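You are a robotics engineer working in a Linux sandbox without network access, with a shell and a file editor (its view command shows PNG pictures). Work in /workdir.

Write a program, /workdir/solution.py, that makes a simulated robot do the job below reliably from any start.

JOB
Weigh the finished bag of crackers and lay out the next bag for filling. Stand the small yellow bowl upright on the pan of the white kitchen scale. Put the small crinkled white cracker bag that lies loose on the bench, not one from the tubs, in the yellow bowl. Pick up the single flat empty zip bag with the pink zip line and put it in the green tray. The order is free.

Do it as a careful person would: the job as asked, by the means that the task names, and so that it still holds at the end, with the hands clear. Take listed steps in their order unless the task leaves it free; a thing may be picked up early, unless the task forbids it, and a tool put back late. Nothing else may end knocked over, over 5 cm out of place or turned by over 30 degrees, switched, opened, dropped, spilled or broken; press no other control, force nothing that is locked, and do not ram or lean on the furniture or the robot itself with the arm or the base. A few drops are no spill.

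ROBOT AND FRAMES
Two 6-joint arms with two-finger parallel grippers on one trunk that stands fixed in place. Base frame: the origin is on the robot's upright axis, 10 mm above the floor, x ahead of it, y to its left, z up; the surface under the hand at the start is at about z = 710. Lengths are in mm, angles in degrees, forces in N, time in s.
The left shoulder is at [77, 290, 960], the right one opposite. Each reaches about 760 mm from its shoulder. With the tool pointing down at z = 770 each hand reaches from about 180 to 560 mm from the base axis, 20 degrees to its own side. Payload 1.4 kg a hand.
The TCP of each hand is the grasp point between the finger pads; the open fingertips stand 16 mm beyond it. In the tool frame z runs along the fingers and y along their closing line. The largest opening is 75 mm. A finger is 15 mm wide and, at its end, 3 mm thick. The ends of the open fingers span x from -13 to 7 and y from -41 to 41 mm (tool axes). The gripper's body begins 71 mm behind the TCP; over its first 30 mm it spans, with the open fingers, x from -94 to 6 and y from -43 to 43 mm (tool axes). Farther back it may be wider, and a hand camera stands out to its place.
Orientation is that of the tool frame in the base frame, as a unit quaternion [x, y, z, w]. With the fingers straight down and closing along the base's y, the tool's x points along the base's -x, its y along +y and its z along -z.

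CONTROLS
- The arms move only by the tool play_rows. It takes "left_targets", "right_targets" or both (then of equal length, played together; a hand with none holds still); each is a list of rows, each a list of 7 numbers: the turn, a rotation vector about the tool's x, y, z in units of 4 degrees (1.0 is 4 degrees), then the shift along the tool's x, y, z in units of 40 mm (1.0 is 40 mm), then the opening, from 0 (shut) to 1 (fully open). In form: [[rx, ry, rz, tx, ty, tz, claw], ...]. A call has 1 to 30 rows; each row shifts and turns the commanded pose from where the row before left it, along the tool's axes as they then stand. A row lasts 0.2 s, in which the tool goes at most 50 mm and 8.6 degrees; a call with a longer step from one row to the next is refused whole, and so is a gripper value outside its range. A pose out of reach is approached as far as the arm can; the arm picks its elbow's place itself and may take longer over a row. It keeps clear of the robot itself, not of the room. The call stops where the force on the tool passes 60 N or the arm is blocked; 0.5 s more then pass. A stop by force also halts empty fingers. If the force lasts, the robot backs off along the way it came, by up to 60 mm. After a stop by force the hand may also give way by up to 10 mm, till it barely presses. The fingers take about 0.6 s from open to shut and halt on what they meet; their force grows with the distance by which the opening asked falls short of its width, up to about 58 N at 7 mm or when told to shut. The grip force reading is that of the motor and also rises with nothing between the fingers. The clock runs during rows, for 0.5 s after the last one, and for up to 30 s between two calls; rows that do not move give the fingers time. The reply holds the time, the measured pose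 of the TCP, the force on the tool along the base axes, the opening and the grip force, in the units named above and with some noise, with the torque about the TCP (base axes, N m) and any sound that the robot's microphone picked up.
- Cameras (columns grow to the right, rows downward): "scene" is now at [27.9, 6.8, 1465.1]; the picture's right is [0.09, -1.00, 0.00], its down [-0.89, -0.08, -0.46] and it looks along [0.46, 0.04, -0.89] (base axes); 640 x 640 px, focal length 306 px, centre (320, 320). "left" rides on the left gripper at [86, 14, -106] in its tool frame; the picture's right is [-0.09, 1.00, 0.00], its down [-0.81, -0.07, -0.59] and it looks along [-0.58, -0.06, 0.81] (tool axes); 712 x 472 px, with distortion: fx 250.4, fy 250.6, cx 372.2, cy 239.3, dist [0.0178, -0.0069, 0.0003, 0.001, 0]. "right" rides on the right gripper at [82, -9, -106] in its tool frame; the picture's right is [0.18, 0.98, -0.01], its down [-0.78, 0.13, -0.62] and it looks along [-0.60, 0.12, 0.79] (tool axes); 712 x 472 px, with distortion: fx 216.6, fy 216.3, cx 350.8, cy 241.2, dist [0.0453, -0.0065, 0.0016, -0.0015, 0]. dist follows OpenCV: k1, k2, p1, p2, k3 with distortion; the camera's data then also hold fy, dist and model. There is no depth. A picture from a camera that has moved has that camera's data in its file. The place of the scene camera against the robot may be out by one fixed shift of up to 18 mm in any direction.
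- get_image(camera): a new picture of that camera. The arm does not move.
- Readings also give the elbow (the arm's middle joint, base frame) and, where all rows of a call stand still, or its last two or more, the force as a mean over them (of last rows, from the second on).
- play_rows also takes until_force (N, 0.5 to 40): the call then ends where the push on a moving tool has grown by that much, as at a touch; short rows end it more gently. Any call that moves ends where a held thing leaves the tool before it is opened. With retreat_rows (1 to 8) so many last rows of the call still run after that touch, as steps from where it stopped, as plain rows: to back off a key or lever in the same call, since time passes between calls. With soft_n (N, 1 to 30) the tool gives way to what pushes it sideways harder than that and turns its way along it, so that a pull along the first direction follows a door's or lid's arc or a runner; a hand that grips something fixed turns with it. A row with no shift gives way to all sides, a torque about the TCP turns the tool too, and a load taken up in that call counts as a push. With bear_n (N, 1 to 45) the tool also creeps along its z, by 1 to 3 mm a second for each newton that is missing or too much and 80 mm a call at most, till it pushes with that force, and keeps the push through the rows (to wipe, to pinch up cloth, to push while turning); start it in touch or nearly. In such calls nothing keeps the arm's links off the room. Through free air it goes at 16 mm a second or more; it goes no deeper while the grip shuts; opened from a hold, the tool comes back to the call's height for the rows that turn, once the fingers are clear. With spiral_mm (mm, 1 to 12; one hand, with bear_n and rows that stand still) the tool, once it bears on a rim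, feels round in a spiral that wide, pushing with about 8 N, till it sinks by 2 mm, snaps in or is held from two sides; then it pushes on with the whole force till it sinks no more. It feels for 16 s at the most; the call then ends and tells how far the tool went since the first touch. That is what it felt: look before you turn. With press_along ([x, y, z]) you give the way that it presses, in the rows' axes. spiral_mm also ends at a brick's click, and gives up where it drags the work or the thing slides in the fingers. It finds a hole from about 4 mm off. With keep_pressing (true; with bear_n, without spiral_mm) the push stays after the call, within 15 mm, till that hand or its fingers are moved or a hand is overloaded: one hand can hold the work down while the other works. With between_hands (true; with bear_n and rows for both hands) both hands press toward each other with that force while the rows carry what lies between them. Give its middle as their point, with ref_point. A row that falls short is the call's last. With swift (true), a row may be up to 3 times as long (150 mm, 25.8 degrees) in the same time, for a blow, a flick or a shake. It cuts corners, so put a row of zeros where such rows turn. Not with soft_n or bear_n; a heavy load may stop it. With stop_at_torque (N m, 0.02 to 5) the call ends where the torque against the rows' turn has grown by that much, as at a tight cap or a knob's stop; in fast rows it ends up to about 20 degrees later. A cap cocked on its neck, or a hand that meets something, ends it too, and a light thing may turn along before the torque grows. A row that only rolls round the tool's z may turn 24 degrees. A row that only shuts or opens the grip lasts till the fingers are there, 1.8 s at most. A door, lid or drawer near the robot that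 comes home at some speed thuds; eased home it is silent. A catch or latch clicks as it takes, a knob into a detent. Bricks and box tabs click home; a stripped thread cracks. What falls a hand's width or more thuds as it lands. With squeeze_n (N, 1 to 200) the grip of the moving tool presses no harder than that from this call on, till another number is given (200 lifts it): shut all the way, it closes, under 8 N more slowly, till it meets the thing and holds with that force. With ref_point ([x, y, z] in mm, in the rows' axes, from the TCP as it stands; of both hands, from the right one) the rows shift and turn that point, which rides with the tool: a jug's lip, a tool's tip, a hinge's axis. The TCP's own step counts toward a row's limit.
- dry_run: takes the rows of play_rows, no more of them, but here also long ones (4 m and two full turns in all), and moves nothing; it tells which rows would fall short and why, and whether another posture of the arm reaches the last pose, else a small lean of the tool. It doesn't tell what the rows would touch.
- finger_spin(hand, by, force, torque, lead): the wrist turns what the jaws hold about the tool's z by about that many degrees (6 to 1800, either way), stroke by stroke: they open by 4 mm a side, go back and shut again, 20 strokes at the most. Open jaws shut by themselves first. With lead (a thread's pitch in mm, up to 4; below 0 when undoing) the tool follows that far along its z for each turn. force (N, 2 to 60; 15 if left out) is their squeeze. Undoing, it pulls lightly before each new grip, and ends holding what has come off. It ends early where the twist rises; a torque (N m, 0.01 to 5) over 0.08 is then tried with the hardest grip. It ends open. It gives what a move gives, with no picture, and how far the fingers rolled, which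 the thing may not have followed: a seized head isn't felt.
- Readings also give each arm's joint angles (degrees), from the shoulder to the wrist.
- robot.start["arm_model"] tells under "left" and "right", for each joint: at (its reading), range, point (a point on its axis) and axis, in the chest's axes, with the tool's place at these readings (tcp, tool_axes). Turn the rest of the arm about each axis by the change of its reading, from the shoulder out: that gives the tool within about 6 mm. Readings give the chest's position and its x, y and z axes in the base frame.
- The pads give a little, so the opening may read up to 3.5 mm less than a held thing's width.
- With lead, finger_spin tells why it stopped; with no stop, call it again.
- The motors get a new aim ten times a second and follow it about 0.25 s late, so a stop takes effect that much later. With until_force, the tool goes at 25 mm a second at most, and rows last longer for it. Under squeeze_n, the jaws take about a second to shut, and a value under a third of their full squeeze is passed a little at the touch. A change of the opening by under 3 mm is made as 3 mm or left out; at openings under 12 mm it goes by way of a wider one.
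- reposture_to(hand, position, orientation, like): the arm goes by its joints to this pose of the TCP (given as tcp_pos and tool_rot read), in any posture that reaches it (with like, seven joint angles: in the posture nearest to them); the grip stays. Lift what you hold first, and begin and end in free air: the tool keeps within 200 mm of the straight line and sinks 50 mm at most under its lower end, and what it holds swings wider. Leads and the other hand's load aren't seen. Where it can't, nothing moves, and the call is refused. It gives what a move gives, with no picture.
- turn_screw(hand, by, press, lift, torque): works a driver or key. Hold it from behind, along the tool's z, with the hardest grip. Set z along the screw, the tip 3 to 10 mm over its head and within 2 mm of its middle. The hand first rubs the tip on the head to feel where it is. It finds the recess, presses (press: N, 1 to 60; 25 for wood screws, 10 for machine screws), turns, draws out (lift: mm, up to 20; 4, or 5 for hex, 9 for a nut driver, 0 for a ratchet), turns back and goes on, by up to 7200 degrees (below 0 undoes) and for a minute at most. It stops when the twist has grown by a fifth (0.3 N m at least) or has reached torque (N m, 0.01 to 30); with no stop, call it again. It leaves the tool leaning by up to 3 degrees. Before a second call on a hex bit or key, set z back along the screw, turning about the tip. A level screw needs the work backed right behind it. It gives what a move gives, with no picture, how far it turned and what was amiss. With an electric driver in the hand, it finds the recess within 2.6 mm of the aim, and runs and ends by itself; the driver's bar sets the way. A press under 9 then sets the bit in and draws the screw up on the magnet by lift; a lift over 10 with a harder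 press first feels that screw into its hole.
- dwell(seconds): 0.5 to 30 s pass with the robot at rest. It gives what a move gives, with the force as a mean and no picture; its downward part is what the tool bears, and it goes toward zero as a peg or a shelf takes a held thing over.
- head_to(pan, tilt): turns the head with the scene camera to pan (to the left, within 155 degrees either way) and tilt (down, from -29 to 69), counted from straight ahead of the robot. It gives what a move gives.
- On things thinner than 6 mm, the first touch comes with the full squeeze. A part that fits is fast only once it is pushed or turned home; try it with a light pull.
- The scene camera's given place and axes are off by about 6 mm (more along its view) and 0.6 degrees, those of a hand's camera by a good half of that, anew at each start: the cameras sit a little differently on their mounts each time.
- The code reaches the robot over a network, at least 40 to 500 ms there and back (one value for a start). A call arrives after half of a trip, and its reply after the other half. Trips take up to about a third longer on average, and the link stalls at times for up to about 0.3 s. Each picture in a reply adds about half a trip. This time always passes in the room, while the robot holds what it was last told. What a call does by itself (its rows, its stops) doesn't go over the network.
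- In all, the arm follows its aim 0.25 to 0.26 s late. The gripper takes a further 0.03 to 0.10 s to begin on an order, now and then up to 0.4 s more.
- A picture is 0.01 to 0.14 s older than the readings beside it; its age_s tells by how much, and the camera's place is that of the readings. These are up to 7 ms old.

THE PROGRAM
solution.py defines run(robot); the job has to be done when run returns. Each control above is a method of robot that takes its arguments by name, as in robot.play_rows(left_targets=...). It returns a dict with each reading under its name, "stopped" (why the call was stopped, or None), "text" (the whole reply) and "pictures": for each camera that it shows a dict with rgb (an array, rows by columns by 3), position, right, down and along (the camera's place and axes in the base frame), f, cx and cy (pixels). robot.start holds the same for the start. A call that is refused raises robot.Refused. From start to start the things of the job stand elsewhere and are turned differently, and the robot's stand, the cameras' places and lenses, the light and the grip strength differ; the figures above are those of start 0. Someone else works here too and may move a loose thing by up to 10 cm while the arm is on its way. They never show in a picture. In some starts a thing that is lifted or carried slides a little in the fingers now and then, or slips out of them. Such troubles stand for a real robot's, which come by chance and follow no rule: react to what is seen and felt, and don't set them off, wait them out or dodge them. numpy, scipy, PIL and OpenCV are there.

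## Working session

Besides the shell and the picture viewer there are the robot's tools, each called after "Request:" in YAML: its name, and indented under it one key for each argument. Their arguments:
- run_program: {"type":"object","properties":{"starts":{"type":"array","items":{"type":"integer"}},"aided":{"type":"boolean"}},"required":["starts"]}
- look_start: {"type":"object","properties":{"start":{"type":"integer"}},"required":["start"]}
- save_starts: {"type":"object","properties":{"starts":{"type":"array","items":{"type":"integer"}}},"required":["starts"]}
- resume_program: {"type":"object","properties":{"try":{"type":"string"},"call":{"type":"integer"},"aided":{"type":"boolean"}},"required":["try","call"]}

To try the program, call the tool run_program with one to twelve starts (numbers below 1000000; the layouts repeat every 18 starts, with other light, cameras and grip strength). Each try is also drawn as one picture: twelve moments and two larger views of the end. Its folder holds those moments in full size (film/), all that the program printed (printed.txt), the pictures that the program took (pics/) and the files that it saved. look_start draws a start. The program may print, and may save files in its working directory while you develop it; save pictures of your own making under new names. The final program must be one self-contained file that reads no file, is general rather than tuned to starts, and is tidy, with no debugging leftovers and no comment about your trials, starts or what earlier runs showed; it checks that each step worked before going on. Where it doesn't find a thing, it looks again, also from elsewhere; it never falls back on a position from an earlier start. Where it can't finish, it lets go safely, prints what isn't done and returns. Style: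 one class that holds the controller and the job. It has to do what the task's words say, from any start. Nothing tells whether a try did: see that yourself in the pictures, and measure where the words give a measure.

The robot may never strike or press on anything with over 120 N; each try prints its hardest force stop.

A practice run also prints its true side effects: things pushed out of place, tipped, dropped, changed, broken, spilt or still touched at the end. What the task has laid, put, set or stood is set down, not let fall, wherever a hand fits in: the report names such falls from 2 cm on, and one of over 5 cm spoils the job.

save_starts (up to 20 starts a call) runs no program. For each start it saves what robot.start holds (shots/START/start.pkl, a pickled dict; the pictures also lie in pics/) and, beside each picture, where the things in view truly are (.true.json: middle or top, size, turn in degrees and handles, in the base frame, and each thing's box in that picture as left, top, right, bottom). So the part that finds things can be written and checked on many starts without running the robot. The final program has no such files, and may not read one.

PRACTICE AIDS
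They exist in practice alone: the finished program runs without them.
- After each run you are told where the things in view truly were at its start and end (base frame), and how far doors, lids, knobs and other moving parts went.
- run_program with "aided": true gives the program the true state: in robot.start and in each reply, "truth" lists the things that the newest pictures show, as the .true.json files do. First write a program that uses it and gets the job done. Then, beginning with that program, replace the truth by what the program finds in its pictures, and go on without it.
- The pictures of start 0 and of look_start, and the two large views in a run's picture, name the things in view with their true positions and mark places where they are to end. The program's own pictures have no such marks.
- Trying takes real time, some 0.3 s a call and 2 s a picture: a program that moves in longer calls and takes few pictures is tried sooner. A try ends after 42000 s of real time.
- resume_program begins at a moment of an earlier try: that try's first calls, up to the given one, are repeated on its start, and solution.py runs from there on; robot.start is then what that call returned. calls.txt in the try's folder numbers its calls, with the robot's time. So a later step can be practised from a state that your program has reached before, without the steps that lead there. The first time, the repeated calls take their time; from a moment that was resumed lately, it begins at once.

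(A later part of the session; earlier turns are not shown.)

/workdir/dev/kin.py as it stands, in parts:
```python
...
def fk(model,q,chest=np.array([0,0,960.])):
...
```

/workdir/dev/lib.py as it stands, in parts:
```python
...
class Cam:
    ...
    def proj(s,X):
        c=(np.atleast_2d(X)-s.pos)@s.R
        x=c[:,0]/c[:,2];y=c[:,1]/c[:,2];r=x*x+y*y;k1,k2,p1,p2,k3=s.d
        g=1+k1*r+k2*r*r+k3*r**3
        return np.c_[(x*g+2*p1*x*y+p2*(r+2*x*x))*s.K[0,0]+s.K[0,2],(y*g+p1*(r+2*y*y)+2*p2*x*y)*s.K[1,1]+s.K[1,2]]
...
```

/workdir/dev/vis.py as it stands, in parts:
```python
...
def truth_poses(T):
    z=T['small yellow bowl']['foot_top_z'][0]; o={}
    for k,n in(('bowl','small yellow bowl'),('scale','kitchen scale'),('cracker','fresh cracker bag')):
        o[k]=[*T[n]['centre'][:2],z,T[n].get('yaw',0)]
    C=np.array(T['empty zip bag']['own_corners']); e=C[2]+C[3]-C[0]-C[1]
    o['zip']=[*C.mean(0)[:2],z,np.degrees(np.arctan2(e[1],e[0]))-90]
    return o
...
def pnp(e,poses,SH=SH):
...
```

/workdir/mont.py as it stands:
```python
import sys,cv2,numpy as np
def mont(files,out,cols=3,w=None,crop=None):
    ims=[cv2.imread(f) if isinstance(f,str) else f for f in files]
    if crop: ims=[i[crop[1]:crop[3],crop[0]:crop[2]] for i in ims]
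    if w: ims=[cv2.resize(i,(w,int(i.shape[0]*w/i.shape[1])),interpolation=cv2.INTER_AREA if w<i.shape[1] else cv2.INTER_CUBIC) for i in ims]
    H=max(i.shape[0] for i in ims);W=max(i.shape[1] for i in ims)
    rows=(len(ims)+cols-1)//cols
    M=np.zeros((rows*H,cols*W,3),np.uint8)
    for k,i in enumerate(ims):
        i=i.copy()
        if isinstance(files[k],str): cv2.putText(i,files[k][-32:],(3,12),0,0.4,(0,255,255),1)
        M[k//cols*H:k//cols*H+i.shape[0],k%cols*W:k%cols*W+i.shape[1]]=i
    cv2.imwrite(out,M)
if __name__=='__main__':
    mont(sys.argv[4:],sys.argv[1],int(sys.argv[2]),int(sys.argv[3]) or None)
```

```bash
cd /workdir && cat dev/lib.py && cat dev/kin.py && cat dev/vis.py
```

```text
import numpy as np, pickle, time, cv2
from scipy.spatial.transform import Rotation as Rot
DOWN=Rot.from_quat([0,1,0,0])
def ori(yaw=0,pitch=0,roll=0):
    "yaw about base z; pitch>0: fingers lean to -x tool (outward); roll about tool x"
    return Rot.from_euler('z',yaw,degrees=True)*DOWN*Rot.from_euler('y',-pitch,degrees=True)*Rot.from_euler('x',roll,degrees=True)
def rows_n(p0,R0,p1,R1,claw,n):
    rv=(R0.inv()*R1).as_rotvec()/n
    R=R0;out=[]
    for i in range(n):
        out.append([*(np.degrees(rv)/4),*(R.inv().apply((p1-p0)/n)/40),claw])
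        R=R*Rot.from_rotvec(rv)
    return [[float(v) for v in r] for r in out]
class Cam:
    def __init__(s,p):
        s.rgb=p.get('rgb'); s.pos=np.array(p['position'],float)
        s.R=np.array([p['right'],p['down'],p['along']],float).T
        s.K=np.array([[p['f'],0,p['cx']-.5],[0,p.get('fy',p['f']),p['cy']-.5],[0,0,1.]])
        s.d=np.array(p.get('dist',np.zeros(5)),float)
    def proj(s,X):
        c=(np.atleast_2d(X)-s.pos)@s.R
        x=c[:,0]/c[:,2];y=c[:,1]/c[:,2];r=x*x+y*y;k1,k2,p1,p2,k3=s.d
        g=1+k1*r+k2*r*r+k3*r**3
        return np.c_[(x*g+2*p1*x*y+p2*(r+2*x*x))*s.K[0,0]+s.K[0,2],(y*g+p1*(r+2*y*y)+2*p2*x*y)*s.K[1,1]+s.K[1,2]]
    def rays(s,uv):
        n=cv2.undistortPoints(np.array(uv,float).reshape(-1,1,2),s.K,s.d).reshape(-1,2)
        return np.c_[n,np.ones(len(n))]@s.R.T
    def onz(s,uv,z):
        r=s.rays(uv); return s.pos+r*((z-s.pos[2])/r[:,2])[:,None]
class Dev:
    verbose=True
    def __init__(s,robot):
        s.robot=robot; s.r=robot.start; s.log=[]
        s.P={h:np.array(s.r[h+'_tcp_pos']) for h in('left','right')}
        s.R={h:Rot.from_quat(s.r[h+'_tool_rot']) for h in s.P}
        s.claw={h:min(1.,s.r[h+'_finger_gap']/75) for h in s.P}
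        s.truth={}; s.tr(s.r)
    def tr(s,r):
        for o in r.get('truth',[]): s.truth[o['name']+(' body' if o['name']=='green tray' and 'centre' in o else '')]=o
    def pos(s,h): return np.array(s.r[h+'_tcp_pos'])
    def rot(s,h): return Rot.from_quat(s.r[h+'_tool_rot'])
    def move(s,step=30,ang=6,claw={},hold=0,opt={},**T):
        n=1
        for h,(p,R) in T.items():
            n=max(n,np.linalg.norm(np.array(p)-s.P[h])/step,np.degrees((s.R[h].inv()*R).magnitude())/ang)
        n=int(np.ceil(n)); s.claw.update(claw)
        rows={h:rows_n(s.P[h],s.R[h],np.array(p,float),R,s.claw[h],n)+[[0,0,0,0,0,0,s.claw[h]]]*hold for h,(p,R) in T.items()}
        for i in range(0,n+hold,30):
            s.r=s.robot.play_rows(**{h+'_targets':v[i:i+30] for h,v in rows.items()},**opt); s.tr(s.r)
            if s.r['stopped']: break
        for h,(p,R) in T.items():
            s.P[h]=np.array(p,float); s.R[h]=R
            s.say(h)
            if s.r['stopped']: s.P[h]=s.pos(h); s.R[h]=s.rot(h)
    def say(s,h):
        r=s.r
        if s.verbose: print(r["time"],h,'cmd',s.P[h].round(1),'err',(s.pos(h)-s.P[h]).round(1),np.degrees((s.rot(h)*s.R[h].inv()).as_rotvec()).round(1),'F',r[h+'_wrist_force'],r.get(h+'_mean force',''),'gap',r[h+'_finger_gap'],r[h+'_grasp_force'],r['stopped'] or '')
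    def pic(s,c,tag=''):
        r=s.robot.get_image(camera=c); s.tr(r)
        s.log.append(dict(cam=c,tag=tag,pic=r['pictures'][c],read={k:v for k,v in s.r.items() if k not in('pictures','truth','text')},truth=dict(s.truth),cmd=(dict(s.P),{h:v.as_quat() for h,v in s.R.items()})))
        return Cam(r['pictures'][c])
    def save(s):
        pickle.dump(dict(log=s.log,model=s.robot.start.get('arm_model'),truth=s.truth),open('log.pkl','wb'))
from lib import *
def fk(model,q,chest=np.array([0,0,960.])):
    "returns list of 4x4 motions for each joint (from model config), and tool pose"
    T=np.eye(4); Ts=[]
    for i in range(7):
        a=np.array(model['axis'][i]);p=np.array(model['point'][i])+chest
        M=np.eye(4); M[:3,:3]=Rot.from_rotvec(a*np.radians(q[i]-model['at'][i])).as_matrix(); M[:3,3]=p-M[:3,:3]@p
        T=T@M; Ts.append(T)
    pts=[(Ts[i]@np.r_[np.array(model['point'][i])+chest,1])[:3] for i in range(7)]
    ax=[Ts[i][:3,:3]@np.array(model['axis'][i]) for i in range(7)]
    return np.array(pts),np.array(ax),(T@np.r_[np.array(model['tcp'])+chest,1])[:3],T[:3,:3]@np.array(model['tool_axes']).T
from kin import *
from scipy.ndimage import map_coordinates
from scipy.optimize import least_squares
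import copy
def ring(r,z,n=48):
    a=np.linspace(0,2*np.pi,n,endpoint=False); return np.c_[r*np.cos(a),r*np.sin(a),np.full(n,z)]
def rrect(w,l,r,z,n=5):
    P=[]
    for k,(sx,sy) in enumerate([(1,1),(-1,1),(-1,-1),(1,-1)]):
        for a in np.linspace(0,np.pi/2,n)+k*np.pi/2: P.append([sx*(w/2-r)+r*np.cos(a),sy*(l/2-r)+r*np.sin(a),z])
    return np.array(P)
SH={'bowl':np.r_[ring(71,46.5),ring(50,0)],'scale':np.r_[rrect(170,220,18,17),rrect(166,216,18,6)],
    'cracker':np.r_[rrect(62,92,.5,10,2),rrect(25,50,5,19,2)],'zip':rrect(62,92,1,1,2)}
def place(P,x,y,z,yaw): return Rot.from_euler('z',yaw,degrees=True).apply(P)+[x,y,z]
def truth_poses(T):
    z=T['small yellow bowl']['foot_top_z'][0]; o={}
    for k,n in(('bowl','small yellow bowl'),('scale','kitchen scale'),('cracker','fresh cracker bag')):
        o[k]=[*T[n]['centre'][:2],z,T[n].get('yaw',0)]
    C=np.array(T['empty zip bag']['own_corners']); e=C[2]+C[3]-C[0]-C[1]
    o['zip']=[*C.mean(0)[:2],z,np.degrees(np.arctan2(e[1],e[0]))-90]
    return o
def channels(rgb):
    f=cv2.GaussianBlur(rgb.astype(np.float32),(0,0),.8)
    w=f.min(2); y=np.minimum(f[...,0],f[...,1]*1.3)
    return {'bowl':y-f[...,2],'scale':w,'cracker':w,'zip':w}
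def hand_mask(c,p,R,gap,m=6):
    M=np.zeros(c.rgb.shape[:2],np.uint8); g=gap/2
    for s in(1,-1):
        P=np.array([[x,s*y,z] for x,y,z in [(7,g,16),(7,g+3,16),(-5,g,16),(-5,g+3,16),(7,g,-58),(7,g+36,-58),(-94,g,-58),(-94,g+36,-58),(-94,g+36,-68),(7,g+36,-68)]])
        cv2.fillConvexPoly(M,cv2.convexHull(c.proj(R.apply(P)+p).round().astype(np.int32)),1)
    P=np.array([[x,y,z] for x in(-94,-5) for y in(-48,48) for z in(-58,-115)])
    cv2.fillConvexPoly(M,cv2.convexHull(c.proj(R.apply(P)+p).round().astype(np.int32)),1)
    return cv2.dilate(M,np.ones((2*m+1,)*2,np.uint8)) if m else M
def outline(c,P,step=4):
    q=(P-c.pos)@c.R
    if (q[:,2]<15).any(): return None
    n=(q[:,:2]/q[:,2:]).astype(np.float32); H=cv2.convexHull(n,returnPoints=False).ravel()
    A=P[H];B=np.roll(A,-1,0); L=np.linalg.norm(B-A,axis=1); cum=np.r_[0,L.cumsum()]
    t=np.arange(step/2,cum[-1],step); i=np.searchsorted(cum,t)-1
    D=(B-A)[i]/L[i,None]; X=A[i]+D*(t-cum[i])[:,None]
    q=(X-c.pos)@c.R; ok=np.linalg.norm(q[:,:2],axis=1)<2.2*q[:,2]
    if len(P)==96: ok&=X[:,2]>P[:,2].max()-.1
    X=X[ok];D=D[ok]
    if not len(X): return None
    u=c.proj(X); t=c.proj(X+D*.5)-u; t/=np.linalg.norm(t,axis=1)[:,None]
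    return X,u,np.c_[t[:,1],-t[:,0]]
def edges(c,ch,mask,P,rng):
    o=outline(c,P)
    if o is None: return None
    X,u,n=o; s=np.arange(-rng-1,rng+1.01,.5)
    S=u[:,None]+n[:,None]*s[None,:,None]
    v=map_coordinates(ch,[S[...,1],S[...,0]],order=1,mode='nearest')
    g=v[:,:-4]-v[:,4:]; s=s[2:-2]; k=(g*np.exp(-.5*(s/rng)**2)).argmax(1); k=np.clip(k,3,len(s)-4); I=np.arange(len(k))
    w=np.clip(g[I[:,None],k[:,None]+np.arange(-3,4)]-.5*g[I,k][:,None],0,None)+1e-6
    off=(w*s[k[:,None]+np.arange(-3,4)]).sum(1)/w.sum(1)
    e=u+n*off[:,None]; H,W=ch.shape
    ok=(g[I,k]>15)&(e[:,0]>3)&(e[:,1]>3)&(e[:,0]<W-4)&(e[:,1]<H-4)
    if mask is not None:
        for z in(e,u): ok&=map_coordinates(mask,[z[:,1],z[:,0]],order=0,cval=1)==0
    return X[ok],e[ok],n[ok]
def moved(c,x,about):
    c2=copy.copy(c); R=Rot.from_rotvec(np.radians(x[3:6])).as_matrix()
    c2.pos=about+R@(c.pos-about)+x[:3]; c2.R=R@c.R; return c2
def pnp(e,poses,SH=SH):
    c=Cam(e['pic']); h=e['cam']; ch=channels(c.rgb); mask=None; about=c.pos
    if h!='scene':
        r=e['read']; about=np.array(r[h+'_tcp_pos']); mask=hand_mask(c,about,Rot.from_quat(r[h+'_tool_rot']),r[h+'_finger_gap'])
    x=np.zeros(7)
    for rng in(25,16,10,6,4,4):
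        E={k:edges(moved(c,x,about),ch[k],mask,place(SH[k],*poses[k]),rng) for k in poses}
        E={k:v for k,v in E.items() if v is not None}
        X,u,n=[np.concatenate([v[i] for v in E.values()]) for i in range(3)]
        f=lambda x:np.r_[((moved(c,x,about).proj(X)-u)*n).sum(1)+x[6],x/[10,10,10,4,4,4,.3]]
        s=least_squares(f,x,loss='cauchy',f_scale=rng/5); x=s.x
    return x,np.median(abs(s.fun)),len(X),moved(c,x,about),E,mask
```

```bash
cd /workdir && cat dev/ext.py && cat dev/e6.py && cat dev/mk.sh && cat dev/show.py && ls runs && ls dev && cat dev/e5.py
```

```text
class Dev2(Dev):
    verbose=False
    def __init__(s,robot):
        super().__init__(robot); s.err={'left':np.zeros(7),'right':np.zeros(7)}
    def cal(s,h,skip=()):
        s.pic(h,'cal'); x,r,n,*_=pnp(s.log[-1],{k:v for k,v in truth_poses(s.truth).items() if k not in skip}); s.err[h]=x; return x.round(1),round(r,2),n
    def rd(s,h,p,R):
        x=s.err[h]; return np.array(p,float)-x[:3],Rot.from_rotvec(-np.radians(x[3:6]))*R
    def go(s,h,p,R,fine=0,claw=None,**k):
        p,R=s.rd(h,p,R)
        if claw is not None: s.claw[h]=claw
        s.move(**{h:(p,R)},**k)
        for i in range(fine):
            s.move(**{h:(s.P[h]+.7*(p-s.pos(h)),Rot.from_rotvec(.7*(R*s.rot(h).inv()).as_rotvec())*s.R[h])},hold=1)
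    def by(s,h,v,claw=None,**k):
        if claw is not None: s.claw[h]=claw
        s.move(**{h:(s.P[h]+v,s.R[h])},**k)
    def true(s,h):
        x=s.err[h]; return s.pos(h)+x[:3],Rot.from_rotvec(np.radians(x[3:6]))*s.rot(h)
    def fingers(s,h,cs,**opt):
        s.r=s.robot.play_rows(**{h+'_targets':[[0,0,0,0,0,0,float(c)] for c in cs]},**opt); s.claw[h]=float(cs[-1])
def run(robot):
    d=Dev2(robot)
    d.move(left=([280,420,1000],ori()),right=([250,-450,1000],ori()),hold=1)
    d.pic('scene','park')
    T=d.truth
    z=T['small yellow bowl']['foot_top_z'][0]
    b=np.array(T['small yellow bowl']['centre'][:2]); c=np.array(T['fresh cracker bag']['centre'][:2]); zp=np.array(T['empty zip bag']['centre'][:2]); pan=np.array(T['kitchen scale pan']['top'][:2]); tr=np.array(T['green tray']['top'][:2])
    d.move(left=([370,230,z+250],ori(-10,0)),right=([390,-150,z+250],ori(10,0)),hold=1); d.pic('left'); d.pic('right')
    d.move(right=([*(zp+[-10,-20]),z+110],ori(10,20)),left=([*(pan+[-30,40]),z+150],ori(-10,20)),hold=1); d.pic('right'); d.pic('left')
    d.move(right=([500,-300,z+230],ori(0,5)),hold=1); d.pic('right')
    d.save()
cat dev/lib.py dev/kin.py dev/vis.py dev/ext.py dev/$1.py | grep -v "^from \(lib\|kin\|vis\) import" > solution.py
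import sys; sys.path[:0]=['/workdir','/workdir/dev']
from mont import *; import pickle
# usage: run idx,idx,.. cols width [crop x0 y0 x1 y1]
L=pickle.load(open(f'/workdir/runs/{sys.argv[1]}/log.pkl','rb'))['log']; ims=[]
for i in eval(sys.argv[2]):
    im=L[i]['pic']['rgb'][:,:,::-1].copy()
    if len(sys.argv)>5: x0,y0,x1,y1=map(int,sys.argv[5:9]); im=im[y0:y1,x0:x1].copy()
    cv2.putText(im,f"{i} {L[i]['cam']} {L[i]['tag']}",(3,12),0,.4,(0,255,255)); ims.append(im)
mont(ims,'/workdir/tmp/a.png',int(sys.argv[3]),int(sys.argv[4]))
002_start1
003_start0
004_start0
005_start0
005_start1
005_start4
005_start7
006_start0
007_start0
008_start0
010_start0
011_start0
012_start0
013_start19
013_start20
013_start21
013_start23
013_start26
013_start28
013_start29
013_start30
013_start32
013_start33
013_start34
013_start35
e1.py
e2.py
e3.py
e4.py
e5.py
e6.py
ext.py
kin.py
lib.py
mk.sh
s1.py
show.py
vis.py
def run(robot):
    d=Dev2(robot); h='right'
    d.move(left=([270,400,1000],ori()),right=([270,-400,1000],ori()),hold=2)
    d.pic('scene','park')
    T=d.truth
    z=T['small yellow bowl']['foot_top_z'][0]
    def S(t): 
        d.pic(h,t); print(t,[[T[n].get(k) for k in('centre','yaw','tilt')] for n in('fresh cracker bag','small yellow bowl')],'tcp',d.true(h)[0].round(1),'lag',(d.pos(h)-d.P[h]).round(1),d.r[h+'_finger_gap'],d.r[h+'_grasp_force'],d.r['stopped'] or '')
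    c=np.array([*T['fresh cracker bag']['centre'][:2],z]); b=np.array([*T['small yellow bowl']['centre'][:2],z]); pan=np.array(T['kitchen scale pan']['top'])
    R=ori(-14,15)
    d.move(right=([330,-100,z+200],R))
    d.go(h,c+[-20,0,90],R,hold=1); print(d.cal(h))
    d.go(h,c+[0,0,45],R,hold=1,fine=1); d.go(h,c+[0,0,20],R,step=6,hold=1,fine=1); S('down')
    for g in(58,52,46,40):
        d.fingers(h,[g/75]*2); S('shut')
        d.go(h,c+[0,0,55],R,step=10,hold=2); S('up')
        d.go(h,c+[0,0,19],R,step=6,hold=1,fine=1)
    d.go(h,c+[0,0,85],R,step=10,hold=2); S('up')
    R=ori(60,15)
    d.go(h,b+[0,0,85],R,step=20,hold=2,fine=1); S('over')
    for t in(22,): d.go(h,b+[0,0,t],R,step=6,hold=2); S('in')
    d.fingers(h,[.8,.8]); S('open')
    d.go(h,b+[0,0,100],R,step=10,hold=2); S('out')
    d.move(right=([270,-400,1000],ori()))
    h='left'; u=np.array([np.cos(np.radians(90)),np.sin(np.radians(90)),0]); R=ori(0,0,20)
    d.go(h,b+u*80+[0,0,130],R,hold=2,claw=.45); print(d.cal(h,['cracker']))
    d.go(h,b+u*76+[0,0,75],R,hold=1,fine=1)
    d.go(h,b+u*65+[0,0,42],R,hold=1,fine=1,step=6); S('down')
    d.fingers(h,[0,0,0],squeeze_n=25); S('shut')
    d.go(h,b+u*65+[0,0,82],R,hold=2,step=8); S('up')
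    u=np.array([-.5,.866,0.]); R=ori(30,0,20)
    d.go(h,pan+u*65+[0,0,64],R,hold=2,step=15,fine=1); S('over')
    for t in(44,38,32): d.go(h,pan+u*65+[0,0,t],R,step=6,hold=2); S('on')
    d.fingers(h,[.4,.4]); S('open')
    d.go(h,pan+u*90+[0,0,120],R,hold=2,step=10); S('out')
    d.move(left=([270,400,1000],ori())); d.pic('scene')
    d.save()
```

```bash
cd /workdir && cat > tmp/m1.py <<'E'
import sys; sys.path[:0]=['/workdir','/workdir/dev']
from mont import *; import pickle,glob
ims=[]
for f in sorted(glob.glob('runs/013_*/log.pkl')):
    L=pickle.load(open(f,'rb'))['log']; im=L[0]['pic']['rgb'][:,:,::-1][60:440,90:590].copy()
    cv2.putText(im,f[9:16],(3,12),0,.5,(0,255,255)); ims.append(im)
mont(ims,'tmp/a.png',4,500)
E
python3 tmp/m1.py
```

```text
(no output)
```

View /workdir/tmp/a.png

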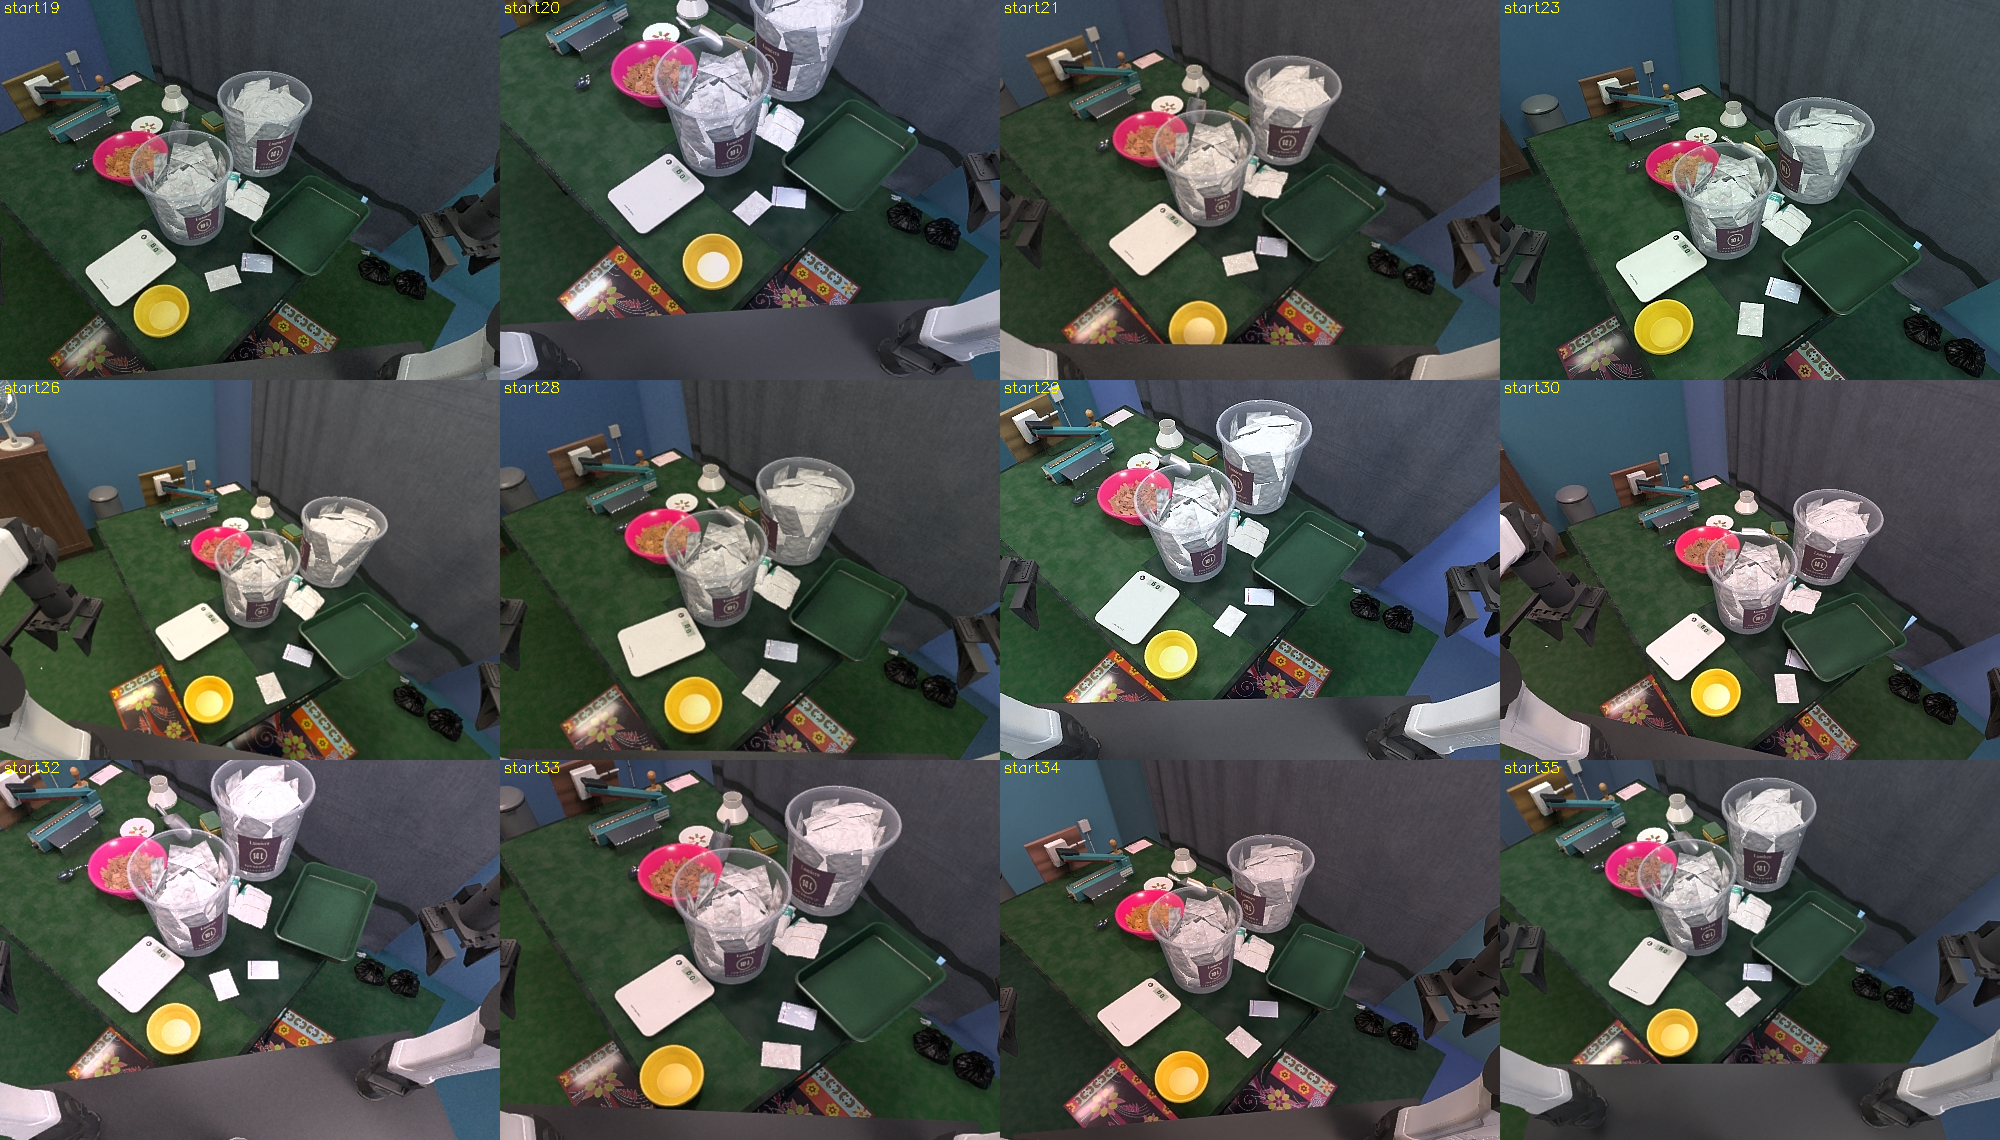

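```bash
cd /workdir && cat > tmp/m1.py <<'E'
import sys; sys.path[:0]=['/workdir','/workdir/dev']
from mont import *; import pickle,glob
ims=[]
for f in sorted(glob.glob('runs/013_*/log.pkl'))[int(sys.argv[2])::int(sys.argv[3])]:
    L=pickle.load(open(f,'rb'))['log']
    for i in eval(sys.argv[1]):
        im=L[i]['pic']['rgb'][:,:,::-1].copy()
        cv2.putText(im,f[9:16]+f' {i}',(3,16),0,.6,(0,255,255)); ims.append(im)
mont(ims,'tmp/a.png',4,480)
E
python3 tmp/m1.py "[2,3,4,5]" 1 3
```

```text
(no output)
```

View /workdir/tmp/a.png

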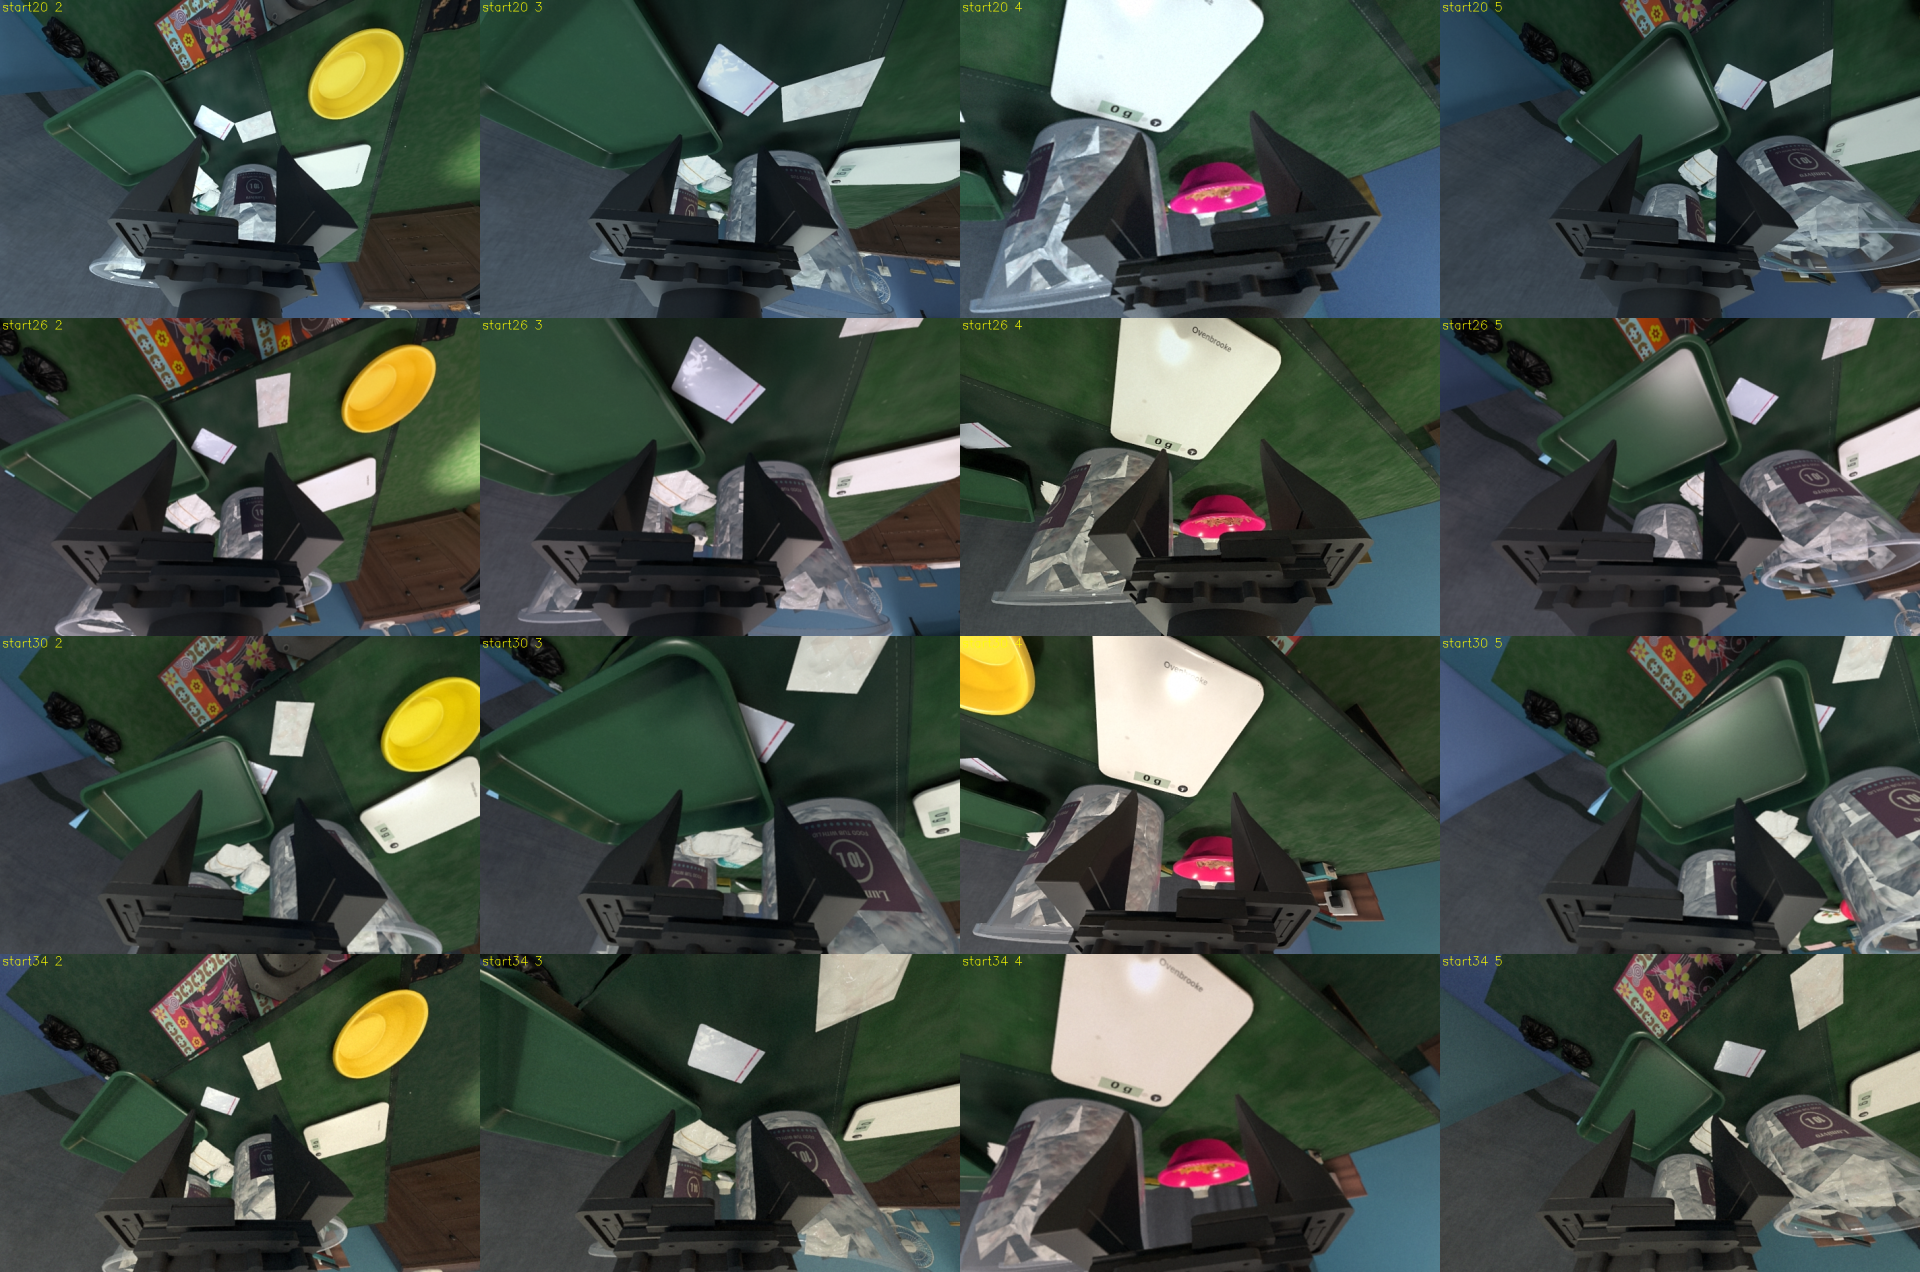

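```bash
cd /workdir && cat > tmp/g1.py <<'E'
import sys; sys.path[:0]=['/workdir','/workdir/dev']
from vis import *; from mont import *
np.set_printoptions(precision=2,suppress=True,linewidth=160)
D=pickle.load(open('runs/013_start20/log.pkl','rb')); L=D['log']
print(list(D['truth'])); print(D['truth']['green tray'],D['truth']['green tray body'],D['truth']['empty zip bag'],D['truth']['kitchen scale pan'],D['truth']['kitchen scale'],sep='\n')
for h in ('left','right'):
  for q in ([0,15,0,95,70,90,0],):
    p,a,t,R=fk(D['model'][h],q); print(h,q); print(np.c_[p,a,(p-t)@R,a@R]); print(t,R.ravel())
ims=[]
for i in (0,4,5):
    e=L[i]; P=truth_poses(e['truth']); x,r,n,c,*_=pnp(e,P); z=P['bowl'][2]
    for zz in ((0,45,250) if i==0 else (0,) if i==4 else (0,45)):
        X,Y=np.mgrid[900:380:-1,300:-520:-1]; u=c.proj(np.c_[X.ravel(),Y.ravel(),np.full(X.size,z+zz)]).astype(np.float32).reshape(*X.shape,2)
        im=cv2.remap(c.rgb[:,:,::-1],u[...,0],u[...,1],cv2.INTER_CUBIC); im=(255*(im/255.)**.6).astype(np.uint8)
        im[::100]=(0,255,255); im[:,::100]=(0,255,255); cv2.putText(im,f'{i} z{zz}',(5,20),0,.7,(0,255,255)); ims.append(im)
mont(ims,'tmp/a.png',2,820)
E
python3 tmp/g1.py
```

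```text
['small yellow bowl', 'kitchen scale pan', 'fresh cracker bag', 'weighing bowl', 'empty zip bag', 'green tray', 'mixed cracker bag', 'kitchen scale', 'hanging edge of the table cloth', 'kitchen scale tare button']Traceback (most recent call last):
  File "/workdir/tmp/g1.py", line 5, in <module>
    print(list(D['truth'])); print(D['truth']['green tray'],D['truth']['green tray body'],D['truth']['empty zip bag'],D['truth']['kitchen scale pan'],D['truth']['kitchen scale'],sep='\n')
                                                            ~~~~~~~~~~^^^^^^^^^^^^^^^^^^^
KeyError: 'green tray body'
```

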